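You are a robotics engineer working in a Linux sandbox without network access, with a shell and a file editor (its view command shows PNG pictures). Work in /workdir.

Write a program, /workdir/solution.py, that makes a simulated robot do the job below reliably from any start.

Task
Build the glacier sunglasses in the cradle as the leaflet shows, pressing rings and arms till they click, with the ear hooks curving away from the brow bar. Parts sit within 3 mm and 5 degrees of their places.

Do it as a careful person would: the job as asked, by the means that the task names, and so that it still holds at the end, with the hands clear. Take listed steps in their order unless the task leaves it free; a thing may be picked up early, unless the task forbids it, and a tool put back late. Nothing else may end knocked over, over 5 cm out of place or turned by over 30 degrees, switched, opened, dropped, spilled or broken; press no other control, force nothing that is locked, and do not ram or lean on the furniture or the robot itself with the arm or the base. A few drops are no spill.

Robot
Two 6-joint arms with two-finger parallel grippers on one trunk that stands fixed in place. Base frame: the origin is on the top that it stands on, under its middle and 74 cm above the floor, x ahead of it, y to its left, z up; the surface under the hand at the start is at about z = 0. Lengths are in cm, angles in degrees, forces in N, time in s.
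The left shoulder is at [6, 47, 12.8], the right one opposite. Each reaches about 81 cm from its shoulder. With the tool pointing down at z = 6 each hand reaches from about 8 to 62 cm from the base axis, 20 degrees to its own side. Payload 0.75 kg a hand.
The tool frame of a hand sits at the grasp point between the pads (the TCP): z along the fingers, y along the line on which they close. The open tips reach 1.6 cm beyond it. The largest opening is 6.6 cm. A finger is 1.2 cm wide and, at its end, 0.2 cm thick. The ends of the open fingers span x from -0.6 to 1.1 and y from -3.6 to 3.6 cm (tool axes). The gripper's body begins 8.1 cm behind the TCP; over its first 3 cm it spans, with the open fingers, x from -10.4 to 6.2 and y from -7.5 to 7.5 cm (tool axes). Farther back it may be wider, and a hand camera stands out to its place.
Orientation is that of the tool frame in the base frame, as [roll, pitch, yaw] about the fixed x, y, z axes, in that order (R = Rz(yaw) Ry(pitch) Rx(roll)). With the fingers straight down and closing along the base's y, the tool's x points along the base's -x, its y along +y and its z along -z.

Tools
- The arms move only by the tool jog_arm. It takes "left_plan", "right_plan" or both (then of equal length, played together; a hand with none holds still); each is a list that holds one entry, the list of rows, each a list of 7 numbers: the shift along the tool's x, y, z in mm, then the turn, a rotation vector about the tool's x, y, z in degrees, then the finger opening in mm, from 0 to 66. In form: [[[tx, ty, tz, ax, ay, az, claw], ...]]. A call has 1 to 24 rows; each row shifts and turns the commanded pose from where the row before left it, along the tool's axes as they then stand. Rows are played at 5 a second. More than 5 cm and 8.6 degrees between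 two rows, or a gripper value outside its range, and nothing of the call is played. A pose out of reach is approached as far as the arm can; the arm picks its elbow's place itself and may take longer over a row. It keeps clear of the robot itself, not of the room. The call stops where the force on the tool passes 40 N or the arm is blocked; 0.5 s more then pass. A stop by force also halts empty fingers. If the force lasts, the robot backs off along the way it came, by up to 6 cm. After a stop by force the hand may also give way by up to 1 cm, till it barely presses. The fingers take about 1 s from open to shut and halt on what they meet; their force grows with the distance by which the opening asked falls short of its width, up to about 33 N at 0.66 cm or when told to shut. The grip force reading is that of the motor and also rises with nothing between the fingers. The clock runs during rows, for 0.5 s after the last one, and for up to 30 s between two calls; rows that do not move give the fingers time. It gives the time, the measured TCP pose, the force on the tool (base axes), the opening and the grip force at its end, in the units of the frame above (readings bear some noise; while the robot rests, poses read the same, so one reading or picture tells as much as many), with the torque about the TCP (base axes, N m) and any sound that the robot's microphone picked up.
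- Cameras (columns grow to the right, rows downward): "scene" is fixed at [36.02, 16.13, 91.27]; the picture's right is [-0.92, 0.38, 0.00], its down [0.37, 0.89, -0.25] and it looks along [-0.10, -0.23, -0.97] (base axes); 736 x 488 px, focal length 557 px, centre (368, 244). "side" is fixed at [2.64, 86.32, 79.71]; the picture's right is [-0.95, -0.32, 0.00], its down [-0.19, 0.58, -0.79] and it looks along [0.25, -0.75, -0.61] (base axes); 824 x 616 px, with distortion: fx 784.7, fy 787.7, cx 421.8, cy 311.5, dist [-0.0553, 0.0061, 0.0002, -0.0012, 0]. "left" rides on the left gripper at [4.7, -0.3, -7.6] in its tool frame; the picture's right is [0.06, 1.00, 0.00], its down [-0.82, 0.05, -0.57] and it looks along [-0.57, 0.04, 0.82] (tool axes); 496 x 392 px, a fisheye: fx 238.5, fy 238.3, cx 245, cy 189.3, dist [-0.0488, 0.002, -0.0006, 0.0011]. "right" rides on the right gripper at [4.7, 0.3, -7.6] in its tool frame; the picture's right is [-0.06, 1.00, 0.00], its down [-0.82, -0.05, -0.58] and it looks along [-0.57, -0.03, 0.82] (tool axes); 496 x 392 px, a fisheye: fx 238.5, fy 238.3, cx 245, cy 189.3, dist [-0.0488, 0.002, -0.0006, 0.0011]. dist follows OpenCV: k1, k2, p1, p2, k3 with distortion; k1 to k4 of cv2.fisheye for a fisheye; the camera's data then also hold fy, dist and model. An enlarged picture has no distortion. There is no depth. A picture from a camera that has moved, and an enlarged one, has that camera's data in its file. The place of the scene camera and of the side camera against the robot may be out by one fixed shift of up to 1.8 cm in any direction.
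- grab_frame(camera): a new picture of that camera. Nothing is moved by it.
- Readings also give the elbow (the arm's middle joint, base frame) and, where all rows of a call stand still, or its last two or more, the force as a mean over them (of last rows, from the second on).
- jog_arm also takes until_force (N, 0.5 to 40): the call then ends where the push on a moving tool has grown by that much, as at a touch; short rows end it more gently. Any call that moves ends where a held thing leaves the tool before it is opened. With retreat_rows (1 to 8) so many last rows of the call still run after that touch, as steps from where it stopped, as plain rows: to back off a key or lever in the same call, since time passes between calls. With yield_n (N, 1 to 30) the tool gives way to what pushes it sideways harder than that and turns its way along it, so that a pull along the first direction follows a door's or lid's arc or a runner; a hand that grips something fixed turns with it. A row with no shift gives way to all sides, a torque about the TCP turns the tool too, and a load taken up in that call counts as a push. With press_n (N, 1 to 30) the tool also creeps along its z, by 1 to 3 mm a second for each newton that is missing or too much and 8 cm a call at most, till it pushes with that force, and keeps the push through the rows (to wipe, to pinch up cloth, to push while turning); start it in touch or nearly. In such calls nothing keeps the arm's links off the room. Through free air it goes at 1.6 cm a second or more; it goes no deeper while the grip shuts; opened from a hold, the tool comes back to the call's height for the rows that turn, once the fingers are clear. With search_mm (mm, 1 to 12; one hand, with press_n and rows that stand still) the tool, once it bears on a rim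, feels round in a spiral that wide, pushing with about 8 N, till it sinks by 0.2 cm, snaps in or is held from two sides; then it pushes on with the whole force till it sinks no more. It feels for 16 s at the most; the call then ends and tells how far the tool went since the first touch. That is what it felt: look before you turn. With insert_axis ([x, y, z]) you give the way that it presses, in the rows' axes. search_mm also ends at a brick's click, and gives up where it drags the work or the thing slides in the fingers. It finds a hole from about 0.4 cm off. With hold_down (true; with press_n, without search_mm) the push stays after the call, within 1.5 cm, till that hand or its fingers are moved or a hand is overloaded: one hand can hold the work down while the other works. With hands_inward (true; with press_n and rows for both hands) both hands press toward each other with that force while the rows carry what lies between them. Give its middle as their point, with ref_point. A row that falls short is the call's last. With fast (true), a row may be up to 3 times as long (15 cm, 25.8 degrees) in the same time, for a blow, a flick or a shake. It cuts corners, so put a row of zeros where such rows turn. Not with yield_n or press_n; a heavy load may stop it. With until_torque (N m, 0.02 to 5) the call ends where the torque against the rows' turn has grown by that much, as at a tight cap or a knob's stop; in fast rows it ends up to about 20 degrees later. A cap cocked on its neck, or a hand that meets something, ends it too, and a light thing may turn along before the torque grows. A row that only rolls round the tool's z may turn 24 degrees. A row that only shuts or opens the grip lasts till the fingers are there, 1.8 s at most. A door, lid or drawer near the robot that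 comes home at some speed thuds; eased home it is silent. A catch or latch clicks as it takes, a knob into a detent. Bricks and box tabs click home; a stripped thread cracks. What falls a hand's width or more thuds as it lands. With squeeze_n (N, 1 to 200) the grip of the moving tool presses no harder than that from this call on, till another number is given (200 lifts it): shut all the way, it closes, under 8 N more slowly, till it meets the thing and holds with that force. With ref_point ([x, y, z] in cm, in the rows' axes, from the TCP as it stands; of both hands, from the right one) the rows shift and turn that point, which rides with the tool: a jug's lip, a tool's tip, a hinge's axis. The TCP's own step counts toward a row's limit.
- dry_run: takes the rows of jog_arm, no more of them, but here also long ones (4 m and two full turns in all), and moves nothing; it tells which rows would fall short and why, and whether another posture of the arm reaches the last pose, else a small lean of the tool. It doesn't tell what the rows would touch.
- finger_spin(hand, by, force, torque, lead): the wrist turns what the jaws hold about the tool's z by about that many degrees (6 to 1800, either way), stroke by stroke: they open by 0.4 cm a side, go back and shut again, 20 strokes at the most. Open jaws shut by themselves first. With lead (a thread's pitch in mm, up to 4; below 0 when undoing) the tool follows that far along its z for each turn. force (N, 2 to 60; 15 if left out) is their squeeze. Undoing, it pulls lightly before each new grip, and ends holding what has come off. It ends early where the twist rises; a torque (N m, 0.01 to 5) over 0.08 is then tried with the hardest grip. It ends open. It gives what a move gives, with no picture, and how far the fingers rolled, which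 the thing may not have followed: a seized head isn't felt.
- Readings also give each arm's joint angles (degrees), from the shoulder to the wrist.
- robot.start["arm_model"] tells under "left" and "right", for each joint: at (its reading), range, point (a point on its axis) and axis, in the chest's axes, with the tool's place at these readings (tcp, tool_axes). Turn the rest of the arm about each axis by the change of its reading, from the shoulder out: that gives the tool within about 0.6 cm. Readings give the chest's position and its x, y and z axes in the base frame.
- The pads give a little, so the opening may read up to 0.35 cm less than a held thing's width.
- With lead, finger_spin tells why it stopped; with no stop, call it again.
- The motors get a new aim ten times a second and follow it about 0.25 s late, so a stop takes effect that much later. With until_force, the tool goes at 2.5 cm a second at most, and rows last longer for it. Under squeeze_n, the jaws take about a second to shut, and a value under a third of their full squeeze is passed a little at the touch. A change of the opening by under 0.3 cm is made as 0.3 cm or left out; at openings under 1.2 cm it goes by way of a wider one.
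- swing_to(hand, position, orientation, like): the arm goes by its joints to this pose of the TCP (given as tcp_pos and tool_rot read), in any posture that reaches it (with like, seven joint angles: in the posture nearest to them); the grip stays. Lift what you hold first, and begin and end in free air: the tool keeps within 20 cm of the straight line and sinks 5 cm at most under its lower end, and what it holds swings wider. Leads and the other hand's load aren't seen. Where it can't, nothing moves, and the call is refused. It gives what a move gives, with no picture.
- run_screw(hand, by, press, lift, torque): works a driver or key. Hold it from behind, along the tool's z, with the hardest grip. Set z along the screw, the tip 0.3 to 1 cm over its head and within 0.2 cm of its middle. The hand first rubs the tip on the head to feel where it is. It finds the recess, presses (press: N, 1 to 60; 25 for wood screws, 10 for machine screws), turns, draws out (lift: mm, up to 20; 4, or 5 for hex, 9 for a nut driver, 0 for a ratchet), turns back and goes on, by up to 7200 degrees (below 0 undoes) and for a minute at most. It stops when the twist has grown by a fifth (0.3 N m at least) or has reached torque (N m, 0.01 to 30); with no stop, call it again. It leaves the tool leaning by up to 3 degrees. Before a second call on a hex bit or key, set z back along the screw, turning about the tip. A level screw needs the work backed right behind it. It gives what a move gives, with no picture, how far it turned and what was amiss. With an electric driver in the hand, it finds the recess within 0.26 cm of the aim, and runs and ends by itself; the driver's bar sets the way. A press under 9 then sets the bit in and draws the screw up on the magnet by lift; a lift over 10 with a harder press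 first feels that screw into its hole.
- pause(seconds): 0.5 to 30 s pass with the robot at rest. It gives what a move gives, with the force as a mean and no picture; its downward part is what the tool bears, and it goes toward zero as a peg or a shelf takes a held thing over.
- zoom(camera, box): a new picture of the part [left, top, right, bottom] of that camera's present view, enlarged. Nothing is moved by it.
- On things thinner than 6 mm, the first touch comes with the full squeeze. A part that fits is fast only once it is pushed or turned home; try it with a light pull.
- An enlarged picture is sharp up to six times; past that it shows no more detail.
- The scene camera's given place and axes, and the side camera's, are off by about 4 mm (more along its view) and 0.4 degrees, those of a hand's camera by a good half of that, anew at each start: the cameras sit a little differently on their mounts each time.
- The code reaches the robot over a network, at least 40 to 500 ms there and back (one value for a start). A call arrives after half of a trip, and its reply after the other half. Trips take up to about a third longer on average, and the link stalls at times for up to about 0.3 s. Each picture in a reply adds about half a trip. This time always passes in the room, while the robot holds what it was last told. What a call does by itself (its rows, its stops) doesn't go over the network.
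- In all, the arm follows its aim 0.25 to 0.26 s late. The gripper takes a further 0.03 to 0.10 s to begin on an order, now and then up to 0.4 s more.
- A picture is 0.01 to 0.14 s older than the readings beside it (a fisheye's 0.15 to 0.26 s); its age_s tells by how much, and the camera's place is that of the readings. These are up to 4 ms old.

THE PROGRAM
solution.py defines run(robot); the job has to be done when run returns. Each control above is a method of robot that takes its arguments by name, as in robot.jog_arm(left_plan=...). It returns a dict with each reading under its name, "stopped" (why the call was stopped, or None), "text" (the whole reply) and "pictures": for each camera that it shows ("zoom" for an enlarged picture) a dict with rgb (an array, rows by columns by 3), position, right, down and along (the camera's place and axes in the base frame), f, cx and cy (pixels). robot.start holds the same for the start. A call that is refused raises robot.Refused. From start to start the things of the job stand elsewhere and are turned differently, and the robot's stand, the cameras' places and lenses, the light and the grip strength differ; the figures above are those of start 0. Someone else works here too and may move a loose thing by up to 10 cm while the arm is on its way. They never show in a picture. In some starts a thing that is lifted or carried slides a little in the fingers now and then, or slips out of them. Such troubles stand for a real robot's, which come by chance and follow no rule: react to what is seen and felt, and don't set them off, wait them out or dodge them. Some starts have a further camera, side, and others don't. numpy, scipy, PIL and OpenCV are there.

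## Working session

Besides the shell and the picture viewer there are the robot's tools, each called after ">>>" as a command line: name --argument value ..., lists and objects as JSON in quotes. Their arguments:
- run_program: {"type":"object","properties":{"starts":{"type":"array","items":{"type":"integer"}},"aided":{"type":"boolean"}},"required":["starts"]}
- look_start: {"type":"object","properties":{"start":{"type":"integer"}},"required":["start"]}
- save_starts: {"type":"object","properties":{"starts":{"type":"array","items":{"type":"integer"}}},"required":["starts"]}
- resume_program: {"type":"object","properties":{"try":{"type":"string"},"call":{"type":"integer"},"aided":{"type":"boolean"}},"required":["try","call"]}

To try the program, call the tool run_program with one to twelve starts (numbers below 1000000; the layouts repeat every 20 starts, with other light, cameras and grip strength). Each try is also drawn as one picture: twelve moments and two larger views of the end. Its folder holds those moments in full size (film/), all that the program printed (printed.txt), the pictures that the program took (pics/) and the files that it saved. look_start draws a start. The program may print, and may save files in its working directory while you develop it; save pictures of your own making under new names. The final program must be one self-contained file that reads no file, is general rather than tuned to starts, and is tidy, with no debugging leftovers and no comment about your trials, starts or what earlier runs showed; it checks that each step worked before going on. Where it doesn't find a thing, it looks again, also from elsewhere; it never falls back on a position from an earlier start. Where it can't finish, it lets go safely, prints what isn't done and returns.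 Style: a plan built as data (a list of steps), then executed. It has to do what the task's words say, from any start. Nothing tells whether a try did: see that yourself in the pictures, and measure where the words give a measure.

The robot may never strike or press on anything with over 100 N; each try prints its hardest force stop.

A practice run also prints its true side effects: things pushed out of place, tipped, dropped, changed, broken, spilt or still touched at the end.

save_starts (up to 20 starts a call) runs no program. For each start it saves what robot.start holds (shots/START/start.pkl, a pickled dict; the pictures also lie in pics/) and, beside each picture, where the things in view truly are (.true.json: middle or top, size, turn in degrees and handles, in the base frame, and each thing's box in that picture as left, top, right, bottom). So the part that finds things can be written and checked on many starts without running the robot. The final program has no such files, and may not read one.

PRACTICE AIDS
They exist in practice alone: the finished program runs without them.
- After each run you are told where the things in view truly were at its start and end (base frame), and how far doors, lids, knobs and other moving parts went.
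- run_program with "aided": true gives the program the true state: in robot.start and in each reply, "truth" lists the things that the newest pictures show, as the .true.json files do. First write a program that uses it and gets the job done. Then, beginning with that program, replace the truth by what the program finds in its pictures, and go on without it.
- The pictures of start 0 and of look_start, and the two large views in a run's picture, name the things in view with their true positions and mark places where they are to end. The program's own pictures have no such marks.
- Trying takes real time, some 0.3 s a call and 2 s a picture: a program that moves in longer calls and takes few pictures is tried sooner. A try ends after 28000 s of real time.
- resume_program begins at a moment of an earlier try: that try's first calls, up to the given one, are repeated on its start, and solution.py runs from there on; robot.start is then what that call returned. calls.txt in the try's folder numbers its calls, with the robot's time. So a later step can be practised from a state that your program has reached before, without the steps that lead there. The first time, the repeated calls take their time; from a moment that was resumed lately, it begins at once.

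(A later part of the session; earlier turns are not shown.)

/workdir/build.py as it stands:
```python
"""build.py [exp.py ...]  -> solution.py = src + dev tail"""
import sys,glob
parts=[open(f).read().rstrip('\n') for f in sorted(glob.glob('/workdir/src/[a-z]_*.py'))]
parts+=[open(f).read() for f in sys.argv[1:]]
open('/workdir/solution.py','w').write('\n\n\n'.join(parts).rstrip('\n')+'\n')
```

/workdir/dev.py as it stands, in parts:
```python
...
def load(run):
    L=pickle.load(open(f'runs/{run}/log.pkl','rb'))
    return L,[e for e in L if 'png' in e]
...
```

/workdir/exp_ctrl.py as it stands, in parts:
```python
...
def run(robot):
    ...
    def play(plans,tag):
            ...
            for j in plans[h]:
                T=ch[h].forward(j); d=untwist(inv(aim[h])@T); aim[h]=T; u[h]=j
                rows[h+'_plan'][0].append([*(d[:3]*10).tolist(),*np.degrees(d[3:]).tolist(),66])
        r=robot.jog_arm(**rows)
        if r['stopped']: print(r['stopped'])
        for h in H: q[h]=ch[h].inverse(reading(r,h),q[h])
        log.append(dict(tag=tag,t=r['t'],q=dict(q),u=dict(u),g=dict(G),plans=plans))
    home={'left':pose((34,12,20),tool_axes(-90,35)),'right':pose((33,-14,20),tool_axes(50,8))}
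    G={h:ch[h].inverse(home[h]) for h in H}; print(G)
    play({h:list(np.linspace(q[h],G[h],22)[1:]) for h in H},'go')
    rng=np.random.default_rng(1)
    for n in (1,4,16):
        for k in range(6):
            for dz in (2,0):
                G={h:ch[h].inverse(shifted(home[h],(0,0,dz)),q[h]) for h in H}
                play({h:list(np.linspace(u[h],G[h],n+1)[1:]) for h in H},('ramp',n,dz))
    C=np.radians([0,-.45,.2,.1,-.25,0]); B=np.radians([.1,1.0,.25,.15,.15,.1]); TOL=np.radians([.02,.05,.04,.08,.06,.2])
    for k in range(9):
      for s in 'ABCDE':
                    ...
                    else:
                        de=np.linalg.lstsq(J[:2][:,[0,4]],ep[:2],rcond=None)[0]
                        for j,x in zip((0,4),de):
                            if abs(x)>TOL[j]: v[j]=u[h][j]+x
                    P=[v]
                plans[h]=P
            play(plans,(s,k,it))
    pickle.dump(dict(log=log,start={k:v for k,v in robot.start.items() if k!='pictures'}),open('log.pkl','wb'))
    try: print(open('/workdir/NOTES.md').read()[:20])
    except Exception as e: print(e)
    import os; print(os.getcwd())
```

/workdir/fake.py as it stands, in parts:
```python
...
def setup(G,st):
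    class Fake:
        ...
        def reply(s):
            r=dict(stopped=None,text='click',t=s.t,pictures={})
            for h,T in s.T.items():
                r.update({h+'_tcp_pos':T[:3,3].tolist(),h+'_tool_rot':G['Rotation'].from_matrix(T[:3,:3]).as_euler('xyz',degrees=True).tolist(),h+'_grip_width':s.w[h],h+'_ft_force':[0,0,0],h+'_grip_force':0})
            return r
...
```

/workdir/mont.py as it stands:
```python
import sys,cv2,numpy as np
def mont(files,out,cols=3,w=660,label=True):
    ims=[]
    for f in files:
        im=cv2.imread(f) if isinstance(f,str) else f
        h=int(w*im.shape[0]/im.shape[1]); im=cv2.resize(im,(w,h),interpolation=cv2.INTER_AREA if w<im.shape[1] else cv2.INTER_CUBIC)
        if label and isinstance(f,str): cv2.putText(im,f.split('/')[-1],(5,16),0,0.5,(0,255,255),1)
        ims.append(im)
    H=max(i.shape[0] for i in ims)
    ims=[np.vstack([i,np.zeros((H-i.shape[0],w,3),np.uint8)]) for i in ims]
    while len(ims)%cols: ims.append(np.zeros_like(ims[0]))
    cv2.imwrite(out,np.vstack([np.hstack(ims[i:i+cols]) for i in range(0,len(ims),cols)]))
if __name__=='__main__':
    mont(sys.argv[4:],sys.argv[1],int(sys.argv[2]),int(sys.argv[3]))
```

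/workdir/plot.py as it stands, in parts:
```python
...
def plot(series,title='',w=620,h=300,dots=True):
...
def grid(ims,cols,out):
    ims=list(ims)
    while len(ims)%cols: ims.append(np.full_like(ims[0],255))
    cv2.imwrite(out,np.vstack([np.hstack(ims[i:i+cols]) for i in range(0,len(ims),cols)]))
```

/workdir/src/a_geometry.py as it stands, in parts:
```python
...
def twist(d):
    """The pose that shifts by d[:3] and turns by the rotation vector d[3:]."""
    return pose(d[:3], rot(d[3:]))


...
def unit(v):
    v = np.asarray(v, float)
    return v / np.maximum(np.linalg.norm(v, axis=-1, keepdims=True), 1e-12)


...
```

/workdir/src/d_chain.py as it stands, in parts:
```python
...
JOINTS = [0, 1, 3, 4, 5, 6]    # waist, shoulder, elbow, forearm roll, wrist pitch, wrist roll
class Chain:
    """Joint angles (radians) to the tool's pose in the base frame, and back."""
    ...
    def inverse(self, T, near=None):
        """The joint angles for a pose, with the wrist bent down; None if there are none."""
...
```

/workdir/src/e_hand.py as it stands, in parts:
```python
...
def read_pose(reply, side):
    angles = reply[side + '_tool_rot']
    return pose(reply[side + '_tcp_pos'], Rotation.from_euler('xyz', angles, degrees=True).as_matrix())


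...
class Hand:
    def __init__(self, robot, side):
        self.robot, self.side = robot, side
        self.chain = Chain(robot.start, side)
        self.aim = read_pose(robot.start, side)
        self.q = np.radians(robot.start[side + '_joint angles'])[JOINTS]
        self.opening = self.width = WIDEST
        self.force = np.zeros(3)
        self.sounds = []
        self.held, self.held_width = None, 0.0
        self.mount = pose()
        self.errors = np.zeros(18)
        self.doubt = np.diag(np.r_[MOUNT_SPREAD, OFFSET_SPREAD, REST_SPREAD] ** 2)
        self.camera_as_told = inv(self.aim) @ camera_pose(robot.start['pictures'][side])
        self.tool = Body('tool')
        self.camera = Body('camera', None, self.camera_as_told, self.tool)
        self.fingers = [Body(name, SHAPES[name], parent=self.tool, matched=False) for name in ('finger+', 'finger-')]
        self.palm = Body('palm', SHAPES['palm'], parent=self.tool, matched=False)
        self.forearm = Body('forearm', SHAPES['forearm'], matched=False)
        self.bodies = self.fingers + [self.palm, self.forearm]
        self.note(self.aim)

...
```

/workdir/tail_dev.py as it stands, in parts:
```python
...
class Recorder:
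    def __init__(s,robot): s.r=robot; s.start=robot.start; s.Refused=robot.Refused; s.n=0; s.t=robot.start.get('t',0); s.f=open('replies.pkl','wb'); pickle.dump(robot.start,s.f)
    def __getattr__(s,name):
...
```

```bash
cd /workdir; cut -c1-170 runs/008_start10/dev.txt | head -60; echo; cut -c1-170 runs/008_start13/dev.txt | tail -42
```

```text
  look@0 t=0 0.2s l[0.31 -0.23 -0.59 | 1.3 0.4 -2.2] bo85/133 fr42/59 le12/12 le13/13 ri13/15 ri7/13
  look@0 t=0 0.2s r[0.01 -0.15 0.05 | 1.0 -0.5 0.8] bo84/134 fr23/37 ri36/37 ri20/25
cal left [-0.08 0.16 -0.27 | -0.4 0.0 -0.1] [1.0, 0.8481012658227848]
cal left [-0.07 0.24 -0.30 | -0.1 0.0 -0.1] [0.8229166666666666, 0.8469387755102041]
  look@9 t=9 0.1s l[0.19 0.16 0.23 | -0.2 0.3 -0.1] bo32/42 fr33/55 le12/13 le8/10 ar8/10 ar11/12
cal right [-0.08 0.11 0.12 | -0.4 -0.1 0.1] [0.782051282051282, 1.0]
cal right [-0.07 0.18 0.14 | -0.1 -0.1 0.1] [0.9166666666666666, 0.826530612244898]
  look@18 t=19 0.2s r[0.32 0.06 -0.14 | 0.0 -0.1 -0.1] bo32/44 ri30/31 ar12/12 ri22/33 ar10/12
plan frame 1.4894444907749902 left [0.00 3.67 1.62 | 127.3 -127.3 -0.0]
  look@22 t=25 0.2s l[0.20 -0.01 0.36 | 0.1 0.3 0.0] bo57/69 fr161/238 le15/20 le16/23
part frame [8.51 16.54 1.61 | -0.1 0.5 -0.2]
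  look@26 t=30 0.2s l[0.07 -0.04 0.04 | 0.2 -0.1 -0.0] bo67/71 fr227/271 le18/19
part frame [8.52 16.54 1.57 | -0.1 0.8 0.1]
at grasp True [0.04 0.05 0.02 | -0.2 0.1 -0.1]
width 5.43 13.1 [-0.03 -0.03 0.03 | 0.0 0.2 -0.1]
  look@33 t=41 0.2s l[0.04 -0.01 0.04 | -0.0 -0.0 -0.1] bo51/56 fr199/279 le22/22 le18/18
in hand 5.43 [-0.16 0.02 0.05 | 0.3 -0.4 -0.5]
  look@38 t=49 0.3s l[0.16 -0.13 -0.04 | 0.1 0.3 -0.0] bo189/255 fr231/269 le15/19 le17/22 ar28/31
  look@48 t=62 0.3s l[0.07 0.02 0.03 | 0.1 0.1 -0.0] bo204/288 fr239/286 le14/14 le26/34 ar18/19
hover [0.07 0.06 1.22 | -0.5 -0.3 -0.3]
  look@53 t=69 0.3s l[0.05 -0.00 0.03 | 0.1 -0.0 0.1] bo222/292 fr255/288 le15/15 le26/35 ar14/14
low True [0.03 0.04 0.08 | 0.0 0.1 0.0] [-6.6  9.9  4.1]
  look@61 t=82 0.3s l[0.02 -0.01 0.02 | -0.0 0.1 -0.0] bo231/319 fr223/243 le13/13 le26/29 ar23/24
placed [0.07 0.06 0.10 | 0.1 0.6 1.1] []
plan lens 0.8565548897398785 left [-0.11 0.18 1.44 | 84.7 146.7 -8.9]
  look@65 t=90 0.3s l[0.43 0.19 0.05 | -0.0 -0.3 0.0] bo78/142 fr48/72 le14/15 le95/99 ar17/20 ar12/17
part lens [-2.02 12.56 1.79 | 1.0 0.4 0.0]
  look@69 t=95 0.3s l[0.05 0.06 0.01 | -0.1 -0.1 -0.0] bo81/151 fr52/68 le10/14 le85/104 ar20/21 ar12/17
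part lens [-2.00 12.60 1.81 | 1.0 0.4 -0.0]
at grasp False [-0.20 0.07 -0.03 | -0.1 -0.5 0.6]
width 4.46 13.7 [-0.24 0.08 -0.05 | 0.1 -0.7 0.2]
  look@82 t=113 0.3s l[0.00 0.01 -0.02 | 0.1 0.1 -0.1] bo111/156 fr108/128 le11/12 le92/101 ar18/20 ar14/17
in hand 4.46 [-0.28 -0.01 -0.00 | -0.2 -0.3 0.1]
  look@85 t=117 0.4s l[0.20 0.14 0.04 | -0.0 0.1 0.0] bo183/233 fr157/178 sh13/17 ho11/11 le81/95 ri48/59 ar11/12 ri25/30 ar10/11
  look@95 t=132 0.4s l[0.02 0.03 0.01 | -0.0 -0.1 0.1] bo230/263 fr183/229 sh16/16 ho9/10 le82/101 ri60/69 ri19/20
hover [0.01 -0.08 1.27 | -0.3 -0.6 0.0]
  look@108 t=147 0.4s l[0.01 -0.00 0.01 | -0.0 0.0 -0.0] bo202/253 fr190/246 sh10/10 ho11/11 le53/81 ri49/55 ri22/24
low True [-0.11 0.01 0.52 | -0.1 -0.3 -0.0] [  8.3 -13.7   4.3]
  look@116 t=160 0.4s l[0.09 0.03 0.00 | -0.0 -0.0 -0.0] bo254/323 fr239/261 ho10/11 le38/90 ri27/39 ar11/13 ri23/25
placed [-0.07 0.01 0.02 | -0.2 1.9 0.1] []
plan lens 0.698959535804743 left [0.07 -0.02 1.45 | 31.3 177.3 0.0]
  look@120 t=166 0.2s l[0.17 -0.03 -0.01 | 0.2 -0.3 0.2] bo64/73 le102/102
part lens [-2.02 21.51 1.81 | -0.6 0.3 0.0]
  look@124 t=171 0.2s l[-0.02 0.00 0.03 | 0.1 -0.2 -0.0] bo53/60 le99/108
part lens [-2.01 21.50 1.83 | -0.3 0.4 0.1]
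at grasp False [0.09 0.08 0.14 | -0.2 -0.1 -0.1]
width 4.43 13.8 [0.08 0.03 0.12 | 0.1 -0.0 0.0]
  look@137 t=190 0.2s l[0.04 0.02 -0.01 | -0.2 0.4 0.1] bo89/103 le107/108
in hand 4.43 [0.16 0.01 0.18 | 0.3 -0.7 -0.2]
  look@140 t=193 0.4s l[0.17 0.11 0.02 | -0.0 0.0 -0.1] bo197/293 fr167/213 le90/105 le18/41 sh11/11 ri15/15 ri19/20
  look@150 t=207 0.4s l[0.02 0.01 -0.01 | 0.0 0.0 0.0] bo189/251 fr198/240 le64/93 ho10/10 le12/23 sh11/11 ri22/26 ri14/16
hover [-0.02 -0.04 1.02 | 0.0 0.1 0.2]
  look@164 t=224 0.4s l[0.03 0.03 0.01 | 0.1 -0.1 -0.0] bo188/250 fr95/262 le87/110 ho10/10 le5/19 sh11/11 ri17/19 ri12/13
low False [-0.19 -0.01 0.72 | -0.1 -0.2 -0.5] [-1.9  5.   9.1]
  look@169 t=232 0.4s l[0.02 0.08 -0.03 | 0.2 0.2 0.0] bo177/267 fr148/288 le37/79 le6/12 sh11/11 ri20/21 ri13/15
placed [-0.13 0.06 0.00 | -0.2 0.6 0.1] []
plan ring 0.4221915648634006 right [-0.10 -0.17 1.71 | -84.7 146.7 8.9]
  look@174 t=240 0.3s r[0.18 -0.23 0.19 | 0.3 -0.2 0.2] bo102/159 fr19/42 sh11/11 ho14/15 ho13/13 ri132/179 ar16/16 ri19/30 ar19/19
part ring [-2.03 -13.58 1.63 | -0.8 0.2 0.2]
  look@177 t=243 0.3s r[-0.02 -0.02 0.03 | -0.0 0.1 -0.0] bo101/165 fr16/50 sh11/12 ho15/15 ri143/176 ar17/18 ri17/28 ar20/20

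cal right [0.03 0.16 0.57 | -0.5 -0.0 0.1] [0.8227848101265823, 0.9736842105263158]
cal right [-0.00 0.24 0.56 | -0.1 0.1 0.1] [0.8947368421052632, 0.8842105263157894]
  look@18 t=19 0.2s r[0.50 0.05 -0.13 | 0.2 -0.0 0.3] bo46/57 ri26/28 ar11/11 ri25/35 ar12/12
plan frame 0.7813594050953304 left [0.00 3.53 1.62 | 127.3 127.3 0.0]
  look@22 t=25 0.3s l[0.28 0.16 0.11 | 0.4 0.2 0.1] bo117/137 fr180/295 le33/33 le28/29
part frame [6.57 19.51 1.42 | 6.3 5.3 -71.6]
  look@30 t=36 0.3s l[0.02 0.03 -0.00 | 0.1 0.0 -0.1] bo104/125 fr201/281 le32/33 le21/27
part frame [6.59 19.53 1.44 | 8.7 6.9 -71.6]
at grasp False [-0.16 -0.14 0.16 | 0.8 -0.1 -0.1]
width 0.5 16.4 [-0.20 -0.12 -0.01 | 0.9 0.2 0.4]
  look@43 t=58 0.5s l[0.00 0.00 0.00 | 0.0 0.0 0.0] bo0/75 fr0/167
in hand 0.5 [-0.20 -0.12 -0.01 | 0.9 0.2 0.4]
  look@47 t=63 0.7s l[0.00 0.00 0.00 | 0.0 0.0 0.0] bo0/163 fr0/152 ar0/37 ri0/16
  look@54 t=74 0.8s l[0.00 0.00 0.00 | 0.0 0.0 0.0] bo0/190 fr0/166 ri0/22 ar0/24 ri0/25
hover [-0.15 0.08 1.19 | -0.0 -0.1 0.1]
  look@59 t=83 0.8s l[0.00 0.00 0.00 | 0.0 0.0 0.0] bo0/200 fr0/158 ri0/21 ar0/23 ri0/16
low False [0.07 -0.20 0.63 | -0.7 -0.4 -0.1] [-1.9  3.5 11.2]
  look@64 t=92 0.4s l[0.05 0.03 0.03 | -0.5 0.2 0.3] bo303/449 fr57/282 ho15/21 ho12/14 ri46/56 ar16/18 ri31/44
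placed [-0.16 0.03 0.05 | 0.9 -0.8 -2.4] []
plan lens 1.0094430446619846 left [-0.01 0.07 1.45 | 137.9 -115.7 0.0]
  look@69 t=101 0.3s l[0.71 0.27 -0.09 | 0.2 -0.0 0.0] bo149/207 fr0/18 le12/15 le100/100
part lens [-2.00 12.53 1.85 | -0.4 -0.6 0.0]
  look@73 t=106 0.2s l[0.08 0.04 0.03 | 0.1 0.0 0.0] bo146/191 le12/18 le108/108
part lens [-2.00 12.52 1.85 | -0.5 -0.5 -0.1]
at grasp False [0.17 -0.04 -0.09 | 0.1 0.4 -0.0]
width 4.44 15.4 [0.15 -0.07 -0.07 | 0.2 0.4 -0.1]
  look@86 t=127 0.2s l[0.11 0.03 0.07 | -0.2 -0.1 0.1] bo139/194 fr0/12 le32/40 le102/104
in hand 4.44 [0.08 -0.02 -0.01 | -0.4 -1.0 0.1]
Traceback (most recent call last):
  File "solution.py", line 1149, in run
    for p,s in zip(lenses,(-1,1)): seat(p,frame.T@pose((0,s*RIM_Y,LIP_TOP)),3,.6,.6)
                                   ~~~~^^^^^^^^^^^^^^^^^^^^^^^^^^^^^^^^^^^^^^^^^^^^^
  File "solution.py", line 1140, in seat
    travel(sc,hand,aim(mouth+2.5)); part.loosen(.05,1); peek(sc,hand,part)
    ~~~~~~^^^^^^^^^^^^^^^^^^^^^^^^
  File "solution.py", line 909, in travel
    check(hand, hand.play(aims + aims[-1:]))
    ~~~~~^^^^^^^^^^^^^^^^^^^^^^^^^^^^^^^^^^^
  File "solution.py", line 859, in check
    raise Slipped(f'the {hand.held.name} slipped out of the {hand.side} hand')
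<run_path>.Slipped: the lens slipped out of the left hand
```

```bash
cd /workdir && cut -c1-170 runs/008_start10/dev.txt | tail -n +61 | grep -v look@; cat > fv.py <<'E'
import sys,glob
from mont import mont
run=sys.argv[1]; cols=int(sys.argv[2]); w=int(sys.argv[3]); fs=[]
for a in sys.argv[4:]:
    n,_,k=a.partition('_'); fs+=sorted(glob.glob(f'runs/{run}/fits/{int(n):04d}_{k or "*"}.jpg'))
mont(fs,'pics/m1.png',cols,w)
E
python fv.py 008_start10 4 450 26 53 108 116 164 169
```

```text
part ring [-2.03 -13.59 1.62 | -0.7 0.3 0.4]
at grasp True [-0.06 -0.01 0.02 | 0.1 -0.4 -0.3]
width 5.13 13.5 [-0.08 0.03 0.07 | -0.1 -0.5 -0.4]
in hand 5.13 [-0.27 -0.01 0.10 | -1.1 3.5 0.2]
hover [0.23 0.30 1.22 | 0.2 -0.2 -0.1]
low True [0.09 0.24 0.23 | 0.5 -0.7 0.0] [ 8.2 14.3  6.5]
placed [0.02 0.20 0.23 | 2.4 -0.5 0.3] []
plan ring 0.31712450577468204 right [0.07 0.00 1.72 | 0.0 180.0 0.0]
part ring [-2.03 -22.55 1.60 | 0.5 0.1 0.3]
part ring [-2.02 -22.54 1.59 | 0.5 -0.3 0.2]
at grasp True [0.04 0.05 0.04 | -0.2 -0.2 0.1]
width 5.21 13.7 [0.15 -0.00 0.14 | -0.0 0.2 0.4]
in hand 5.21 [0.12 0.00 0.13 | -0.2 1.3 0.3]
hover [0.19 0.07 0.86 | -0.1 -0.1 -0.3]
low False [0.23 -0.05 0.27 | -0.1 -0.7 -0.2] [ 8.2 12.7 11.2]
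placed [0.21 -0.05 0.33 | 2.1 -0.5 -0.1] []
```

View /workdir/pics/m1.png

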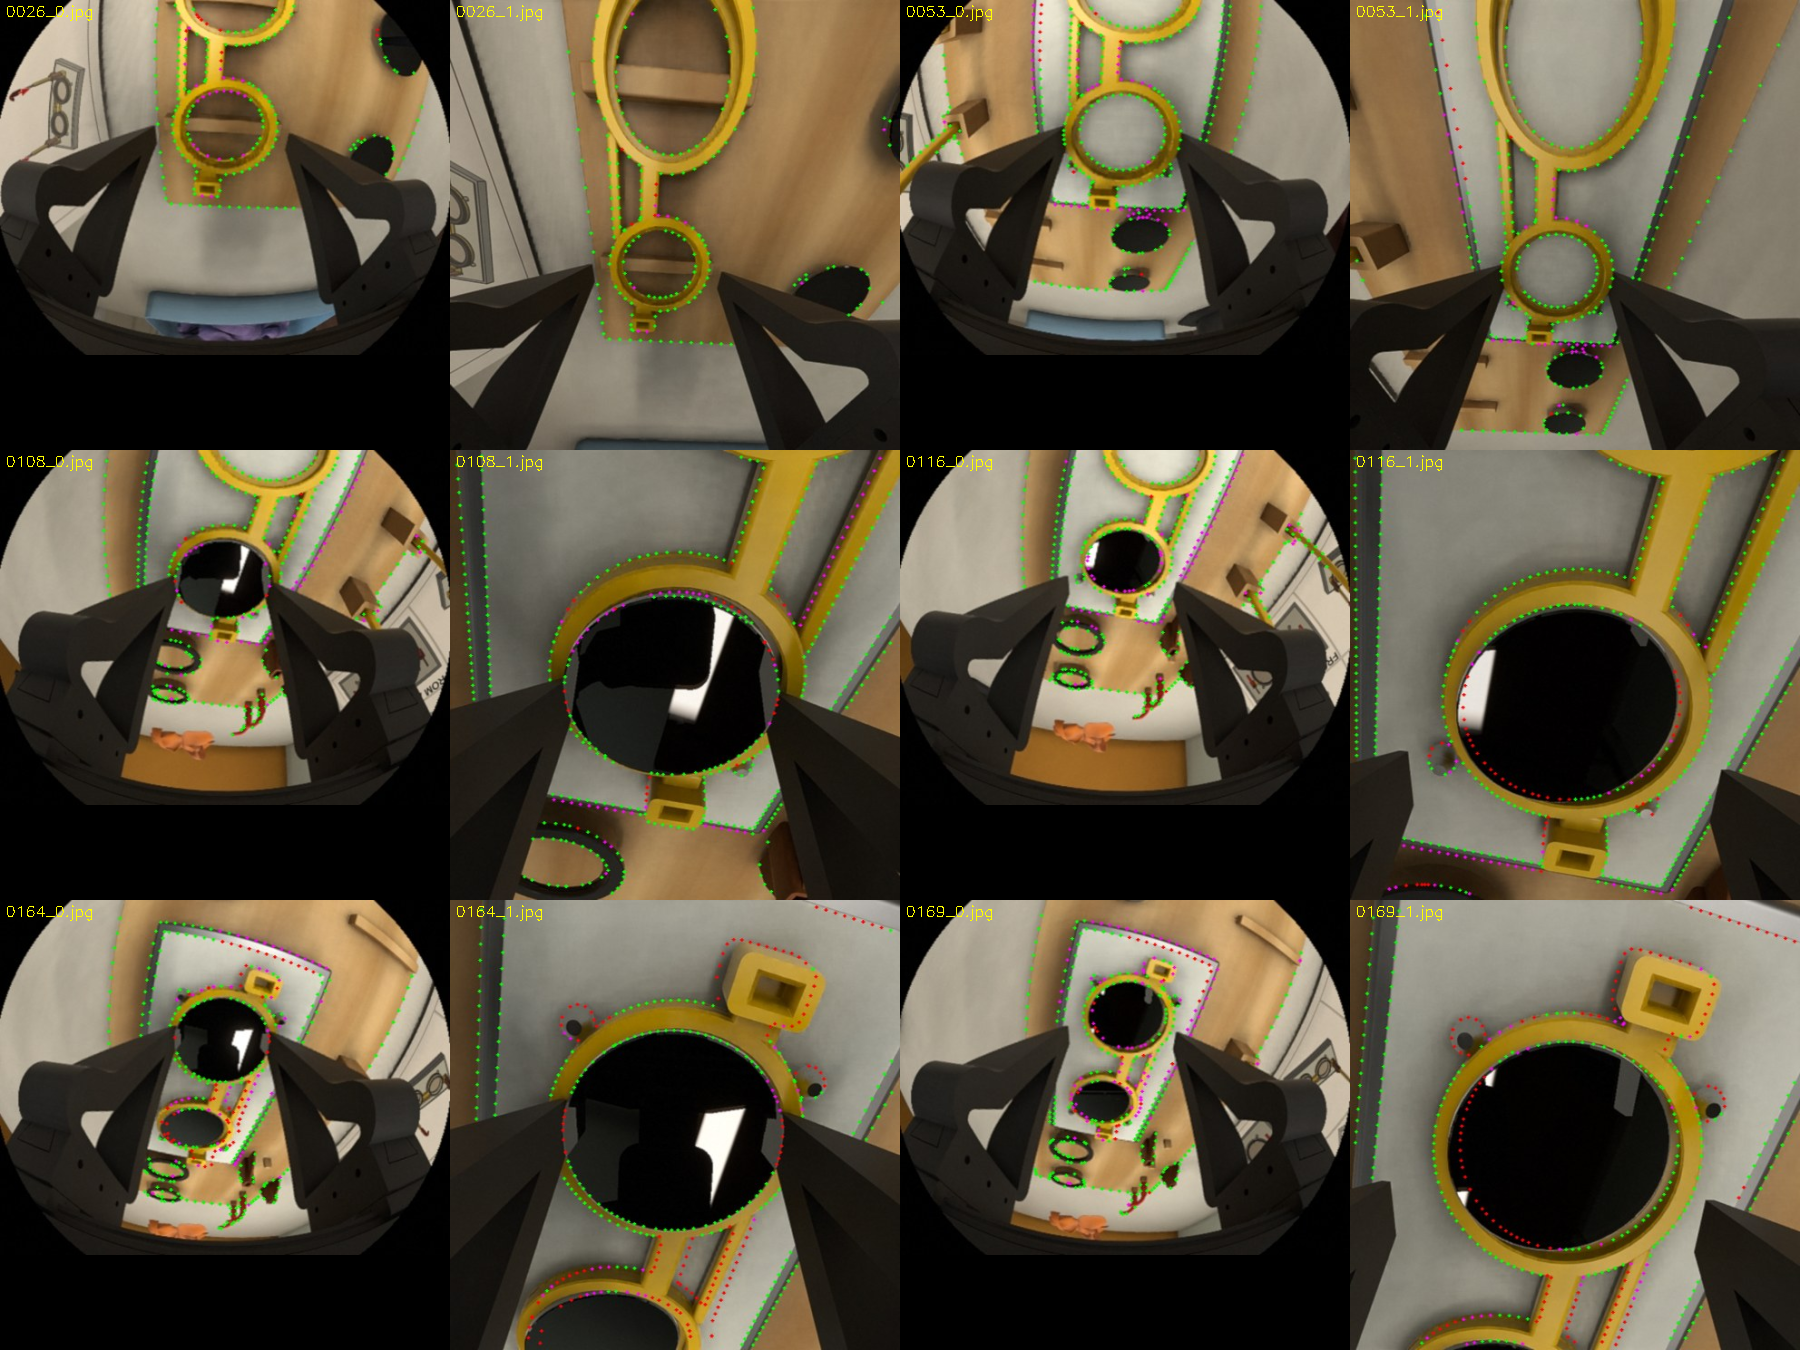

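```bash
cd /workdir && cat >> dev.py <<'E'
def replies(run):
    f=open(f'/workdir/runs/{run}/replies.pkl','rb'); out=[]
    try:
        while True: out.append(pickle.load(f))
    except EOFError: return out
E
cat > trace.py <<'E'
from dev import *
import sys
R=replies(sys.argv[1]); h=sys.argv[2]; a,b=map(int,sys.argv[3:5]); aim=read_pose(R[0],h); ch=Chain(R[0],h); prev=aim; pa=aim; q=np.radians(R[0][h+'_joint angles'])[JOINTS]
for n,(name,kw,r) in enumerate(R[1:],1):
    if name!='jog_arm' or h+'_plan' not in kw: continue
    for row in kw[h+'_plan'][0]: aim=aim@twist(np.r_[np.array(row[:3])/10,np.radians(row[3:6])])
    T=read_pose(r,h); q0=q; q=ch.inverse(T,q); u=ch.inverse(aim,q)
    rad=unit(np.r_[(T[:3,3]-ch.points[1])[:2],0]); B=np.array([rad,np.cross(Z,rad),Z]); f=lambda v,k=1:' '.join(f'%6.{k}f'%x for x in v)
    if a<=n<=b: print('%3d r%2d'%(n,len(kw[h+'_plan'][0])),'daim',f(B@(aim[:3,3]-pa[:3,3])*10),'| dq',f(B@(T[:3,3]-prev[:3,3])*10),'| lag',f(np.degrees(u-q),2),'| F',f(B@r[h+'_ft_force'],0),'w',r[h+'_grip_width'],r['stopped'] or '', [l for l in r['text'].split('\n') if 'sound' in l.lower() or 'click' in l] or '')
    prev=T; pa=aim
    if r['stopped']: aim=T
E
python trace.py 008_start10 left 66 78; python trace.py 008_start10 left 121 162
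```

```text
 66 r10 daim    5.4   -2.1  -24.2 | dq    3.0   -0.5  -18.1 | lag   0.20   0.02  -0.00   0.13   0.12   0.14 | F    -10      0     -1 w 5.72  
 67 r 4 daim    1.9   -2.1   -1.5 | dq    1.9   -1.1   -2.1 | lag   0.30   0.01  -0.14   0.22   0.37   0.13 | F    -10      0     -0 w 5.72  
 70 r10 daim    2.9    0.0  -12.5 | dq    3.3   -2.3  -11.3 | lag  -0.01  -0.03   0.23   0.23  -0.17  -0.29 | F     -5     -1      3 w 5.72  
 71 r 2 daim   -0.6    0.8   -1.6 | dq    1.0    0.2   -0.3 | lag  -0.08  -0.04   0.53   0.18  -0.26  -0.23 | F     -1      0      3 w 5.72  
 72 r 2 daim   -1.3    0.5   -1.0 | dq    0.6    0.1   -0.2 | lag  -0.17  -0.14   0.85   0.30  -0.27  -0.41 | F      3      0      3 w 5.72  
 73 r 2 daim   -1.7    0.4   -0.9 | dq   -2.2    0.4   -2.4 | lag  -0.20  -0.31   0.81   0.35  -0.25  -0.47 | F      5      1      3 w 5.72  
 74 r 7 daim    0.0    0.2    6.7 | dq   -1.9   -0.0   -0.4 | lag  -0.21  -1.02   0.34   0.31   0.42  -0.43 | F      4     -1     -4 w 5.72  
 75 r 3 daim    1.5    0.2    1.3 | dq   -0.8   -0.1    0.7 | lag  -0.23  -0.92   0.09   0.26   0.16  -0.41 | F     -5     -0     -5 w 5.72  
 76 r 3 daim    2.1    0.3    0.8 | dq    0.7    0.5    0.7 | lag  -0.25  -0.99   0.27   0.38  -0.56  -0.63 | F     -4     -1     -4 w 5.72  
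 77 r 3 daim    1.6   -0.1    0.2 | dq    3.9    0.4    0.9 | lag  -0.22  -1.03   0.43   0.50  -0.16  -0.13 | F      5      0     -1 w 5.72  
 78 r 2 daim    0.0    0.0    0.0 | dq    0.3    0.1    0.3 | lag  -0.07  -0.98   0.40   0.07  -0.03   0.02 | F      1     -0     -0 w 4.46  
121 r10 daim   -3.7    2.4  -25.9 | dq   -2.2    3.5  -18.7 | lag  -0.08  -0.16   1.03  -0.08  -0.09   0.09 | F      1     -0      6 w 5.75  
122 r 6 daim   -1.7   -0.9   -3.8 | dq   -2.4    0.3   -4.7 | lag   0.02   0.02   0.56   0.12   0.48   0.01 | F     -1      1      1 w 5.75  
125 r10 daim    1.4   -1.2  -12.5 | dq   -0.5   -1.2  -11.7 | lag   0.05   0.06   0.70   0.06  -0.34  -0.15 | F     -3      1      4 w 5.75  
126 r 2 daim    1.3   -0.4   -1.0 | dq   -0.4   -0.1   -2.4 | lag   0.08   0.04   0.38   0.08  -0.23  -0.12 | F     -4     -0      3 w 5.75  
127 r 7 daim    1.4   -0.2    6.5 | dq    0.7   -1.1    0.6 | lag   0.00  -0.93   0.44  -0.06  -0.05   0.22 | F      0     -2     -4 w 5.75  
128 r 4 daim    0.8    0.7    0.7 | dq    2.0    0.9    0.1 | lag  -0.03  -1.28   0.84   0.07  -0.29   0.06 | F      7     -1     -3 w 5.75  
129 r 2 daim   -0.8   -0.0    0.6 | dq    0.0    0.0    0.1 | lag  -0.03  -1.46   0.99   0.07  -0.27   0.06 | F      8      0     -4 w 5.75  
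130 r 2 daim   -0.8   -0.0    0.5 | dq   -0.3    0.1    1.4 | lag  -0.05  -1.35   1.03   0.17  -0.23  -0.01 | F     11      0     -1 w 5.75  
131 r 5 daim   -0.6   -0.1   -4.7 | dq   -0.9    0.3   -2.3 | lag   0.07  -0.89   0.93   0.04  -0.32   0.18 | F      9      0     -1 w 5.75  
132 r 4 daim    0.1   -0.4    3.0 | dq   -1.1   -0.1    0.1 | lag   0.06  -1.19   0.68   0.17  -0.04   0.09 | F      3     -1     -4 w 5.75  
133 r 2 daim    0.0    0.0    0.0 | dq    0.3   -0.4    0.2 | lag   0.14  -1.15   0.67  -0.16   0.05   0.46 | F      2     -1      0 w 4.43  
134 r10 daim    0.1    0.2   30.2 | dq   -2.7   -0.4   26.8 | lag   0.09  -1.41   0.23  -0.25   0.03   0.45 | F     -0      0     -7 w 4.43  
135 r 5 daim    2.5    0.5    3.4 | dq    2.3   -0.1    3.5 | lag  -0.05  -1.47   0.35  -0.15  -0.25   0.21 | F      2     -1     -5 w 4.43  
138 r10 daim  159.6  -78.8    5.6 | dq  162.0  -77.5   12.7 | lag   0.02  -0.49   0.75   0.07  -0.23  -0.24 | F    -15      0     -2 w 4.43  
141 r10 daim   -0.3   -0.9  -22.8 | dq    1.8    0.2  -17.9 | lag   0.13  -0.29   1.37   0.11  -0.61  -0.14 | F      2     -0      5 w 4.43  
142 r 6 daim   -2.8   -1.5   -4.2 | dq   -2.0   -1.3   -5.5 | lag   0.12  -0.52   1.53   0.23  -0.52  -0.02 | F      3      0      3 w 4.43  
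143 r 2 daim   -0.7   -0.2    1.1 | dq   -1.2    0.2   -1.6 | lag   0.16  -0.74   1.38   0.21  -0.38   0.02 | F     -5     -0      2 w 4.43  
144 r 7 daim    0.3   -0.3    6.0 | dq   -2.8   -0.9    0.2 | lag   0.08  -1.07   0.81   0.24  -0.32  -0.07 | F    -10      1     -3 w 4.43  
145 r 5 daim    2.4    0.4    2.2 | dq    2.4   -0.2    0.6 | lag  -0.01  -1.47   1.20   0.33  -0.75   0.08 | F      3     -0     -0 w 4.43  
146 r 3 daim    0.6    0.6    1.7 | dq    1.1   -0.2    0.0 | lag  -0.11  -1.71   1.29   0.34  -0.63   0.04 | F     10     -0     -0 w 4.43  
147 r 2 daim   -0.3    0.8    1.7 | dq    0.3    0.9    0.3 | lag  -0.09  -1.86   1.28   0.30  -0.38  -0.02 | F      8      1     -3 w 4.43  
148 r 2 daim   -0.6    0.1    1.5 | dq   -0.1    0.1    0.2 | lag  -0.09  -2.04   1.34   0.30  -0.26  -0.03 | F     12      1     -3 w 4.43  
151 r10 daim    0.2    0.4  -16.1 | dq    1.3    0.5   -3.3 | lag  -0.08  -0.91   1.91   0.31  -1.19  -0.03 | F     11      0      8 w 4.43  
152 r 3 daim   -1.9   -0.6   -1.2 | dq    0.0    0.0    0.0 | lag  -0.04  -0.67   1.71   0.37  -0.46  -0.17 | F      6     -1      6 w 4.43  
153 r 4 daim   -1.5   -0.5   -0.9 | dq   -0.8   -0.1    0.1 | lag   0.02  -0.38   1.40   0.32   0.07   0.15 | F     -4      0      4 w 4.46  
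154 r 3 daim   -0.9   -0.4   -1.0 | dq   -3.2    0.2    0.2 | lag   0.13  -0.10   1.15   0.21  -0.34   0.43 | F     -9      0      3 w 4.46  
155 r 3 daim    1.7   -0.5   -1.2 | dq    0.3   -0.1   -0.1 | lag   0.17   0.02   1.14   0.23  -0.77  -0.03 | F    -15      1      6 w 4.43  
156 r 4 daim    1.3   -0.5   -1.1 | dq    3.2   -0.1   -0.1 | lag   0.17  -0.20   1.74   0.34  -1.00  -0.43 | F     -0      0      8 w 4.43  
157 r 2 daim   -1.3   -0.4   -1.0 | dq    0.0    0.0   -0.1 | lag   0.19  -0.07   1.69   0.38  -0.64  -0.41 | F     10      1     13 w 4.43  
158 r 3 daim   -1.2   -0.3   -0.9 | dq   -0.2   -0.1    0.1 | lag   0.19   0.12   1.56   0.45  -0.24  -0.31 | F    -10      0      6 w 4.43  
159 r 2 daim   -1.2   -0.2   -1.0 | dq   -0.1    0.1    0.0 | lag   0.22  -0.03   2.04   0.46  -0.56  -0.27 | F     -0      1      9 w 4.43  
160 r 2 daim   -1.1   -0.3   -1.0 | dq    0.0    0.0   -0.1 | lag   0.21  -0.17   2.46   0.55  -0.81  -0.21 | F     12      1     13 w 4.43  
161 r 3 daim   -1.0   -0.2   -0.9 | dq   -0.1   -0.0    0.0 | lag   0.18   0.14   2.11   0.70  -0.17  -0.05 | F     10      0     12 w 4.43  
162 r 3 daim   -0.9   -0.2   -0.9 | dq   -1.9   -0.2   -0.1 | lag   0.16   0.42   1.79   0.76  -0.12   0.35 | F     -5      1      9 w 4.46  
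```

```bash
cd /workdir
python - <<'E'
s=open('exp_ctrl.py').read()
a=s.index("    rng=np.random"); b=s.index("    pickle.dump")
s=s[:a]+'''    def mv(j,ds,tag):
        e=np.eye(6)[j]; play({h:[u[h]+e*np.radians(d) for d in ds] for h in H},tag)
    for j,st in ((1,.2),(0,.04),(4,.1),(2,.15),(3,.1)):
        for n in (5,1):
            for sg in (1,-1):
                for k in range(11): mv(j,np.linspace(0,sg*st,n+1)[1:],('ramp',j,n))
            if j==1:
                for k in range(3): mv(j,np.linspace(0,st,n+1)[1:],('ramp',j,n))
    for j,amp in ((0,(.1,.15,.2,.25,.3,.4)),(4,(.2,.3,.4,.5,.7,.9))):
        for sg in (1,-1,1,-1):
            for a in amp: mv(j,[sg*a,0],('pulse',j,sg*a))
'''+s[b:s.index("    try: print(open")]
s=s.replace("; print(G)","")
open('exp_ctrl2.py','w').write(s)
E
cat src/a_geometry.py src/d_chain.py exp_ctrl2.py > solution.py
```

```text
(no output)
```

>>> run_program --starts '[10]' --aided true

```text
start 10: the program ran to its end; ended at 340 s after 275 calls; force stops 0; side effects: none; picture: runs/009_start10/film.png
truly, at the start (base frame, cm): glacier frame middle [41.5, 16.2, 2.1], turned -90.0 degrees; dark lens middle [31.0, 21.2, 1.9], turned -90.0 degrees; side shield middle [39.4, -11.1, 2.1], turned 178.0 degrees; ear hook middle [41.1, -20.3, 3.7], turned -90.0 degrees; dark lens middle [31.0, 12.2, 1.9], turned -90.0 degrees; side shield middle [44.8, -16.8, 2.1], turned -12.0 degrees; ear hook middle [41.1, -24.8, 3.7], turned -90.0 degrees; lens ring middle [31.0, -13.8, 1.9], turned -90.0 degrees; temple arm middle [42.7, 2.8, 6.4], turned -90.0 degrees; lens ring middle [31.0, -22.8, 1.9], turned -90.0 degrees; temple arm middle [42.7, -3.2, 6.4], turned -90.0 degrees; frame cradle middle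 [33.0, -0.3, 1.9], turned -90.0 degrees; small parts board middle [35.5, -0.3, 1.7], turned -90.0 degrees; glacier sunglasses leaflet middle [59.0, 4.5, 13.3], turned -89.0 degrees
truly, at the end (base frame, cm): glacier frame middle [41.5, 16.2, 2.1], turned -90.0 degrees; dark lens middle [31.0, 21.2, 1.9], turned -90.0 degrees; side shield middle [39.4, -11.1, 2.1], turned 178.0 degrees; ear hook middle [41.1, -20.3, 3.7], turned -90.0 degrees; dark lens middle [31.0, 12.2, 1.9], turned -90.0 degrees; side shield middle [44.8, -16.8, 2.1], turned -12.0 degrees; ear hook middle [41.1, -24.8, 3.7], turned -90.0 degrees; lens ring middle [31.0, -13.8, 1.9], turned -90.0 degrees; temple arm middle [42.7, 2.8, 6.4], turned -90.0 degrees; lens ring middle [31.0, -22.8, 1.9], turned -90.0 degrees; temple arm middle [42.7, -3.2, 6.4], turned -90.0 degrees; frame cradle middle [33.0, -0.3, 1.9], turned -90.0 degrees; small parts board middle [35.5, -0.3, 1.7], turned -90.0 degrees; glacier sunglasses leaflet middle [59.0, 4.5, 13.3], turned -89.0 degrees
```

```bash
cd /workdir && cat > an8.py <<'E'
from dev import *
from plot import plot,grid
D=pickle.load(open('runs/009_start10/log.pkl','rb')); L=D['log']
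grid([plot([np.degrees([e[k][h][j]-L[0]['g'][h][j] for e in L]) for k in 'uq'],f'{h} j{j} u q',w=1900,h=250) for h in('right',) for j in range(5)],1,'pics/p.png')
E
python an8.py
```

```text
(no output)
```

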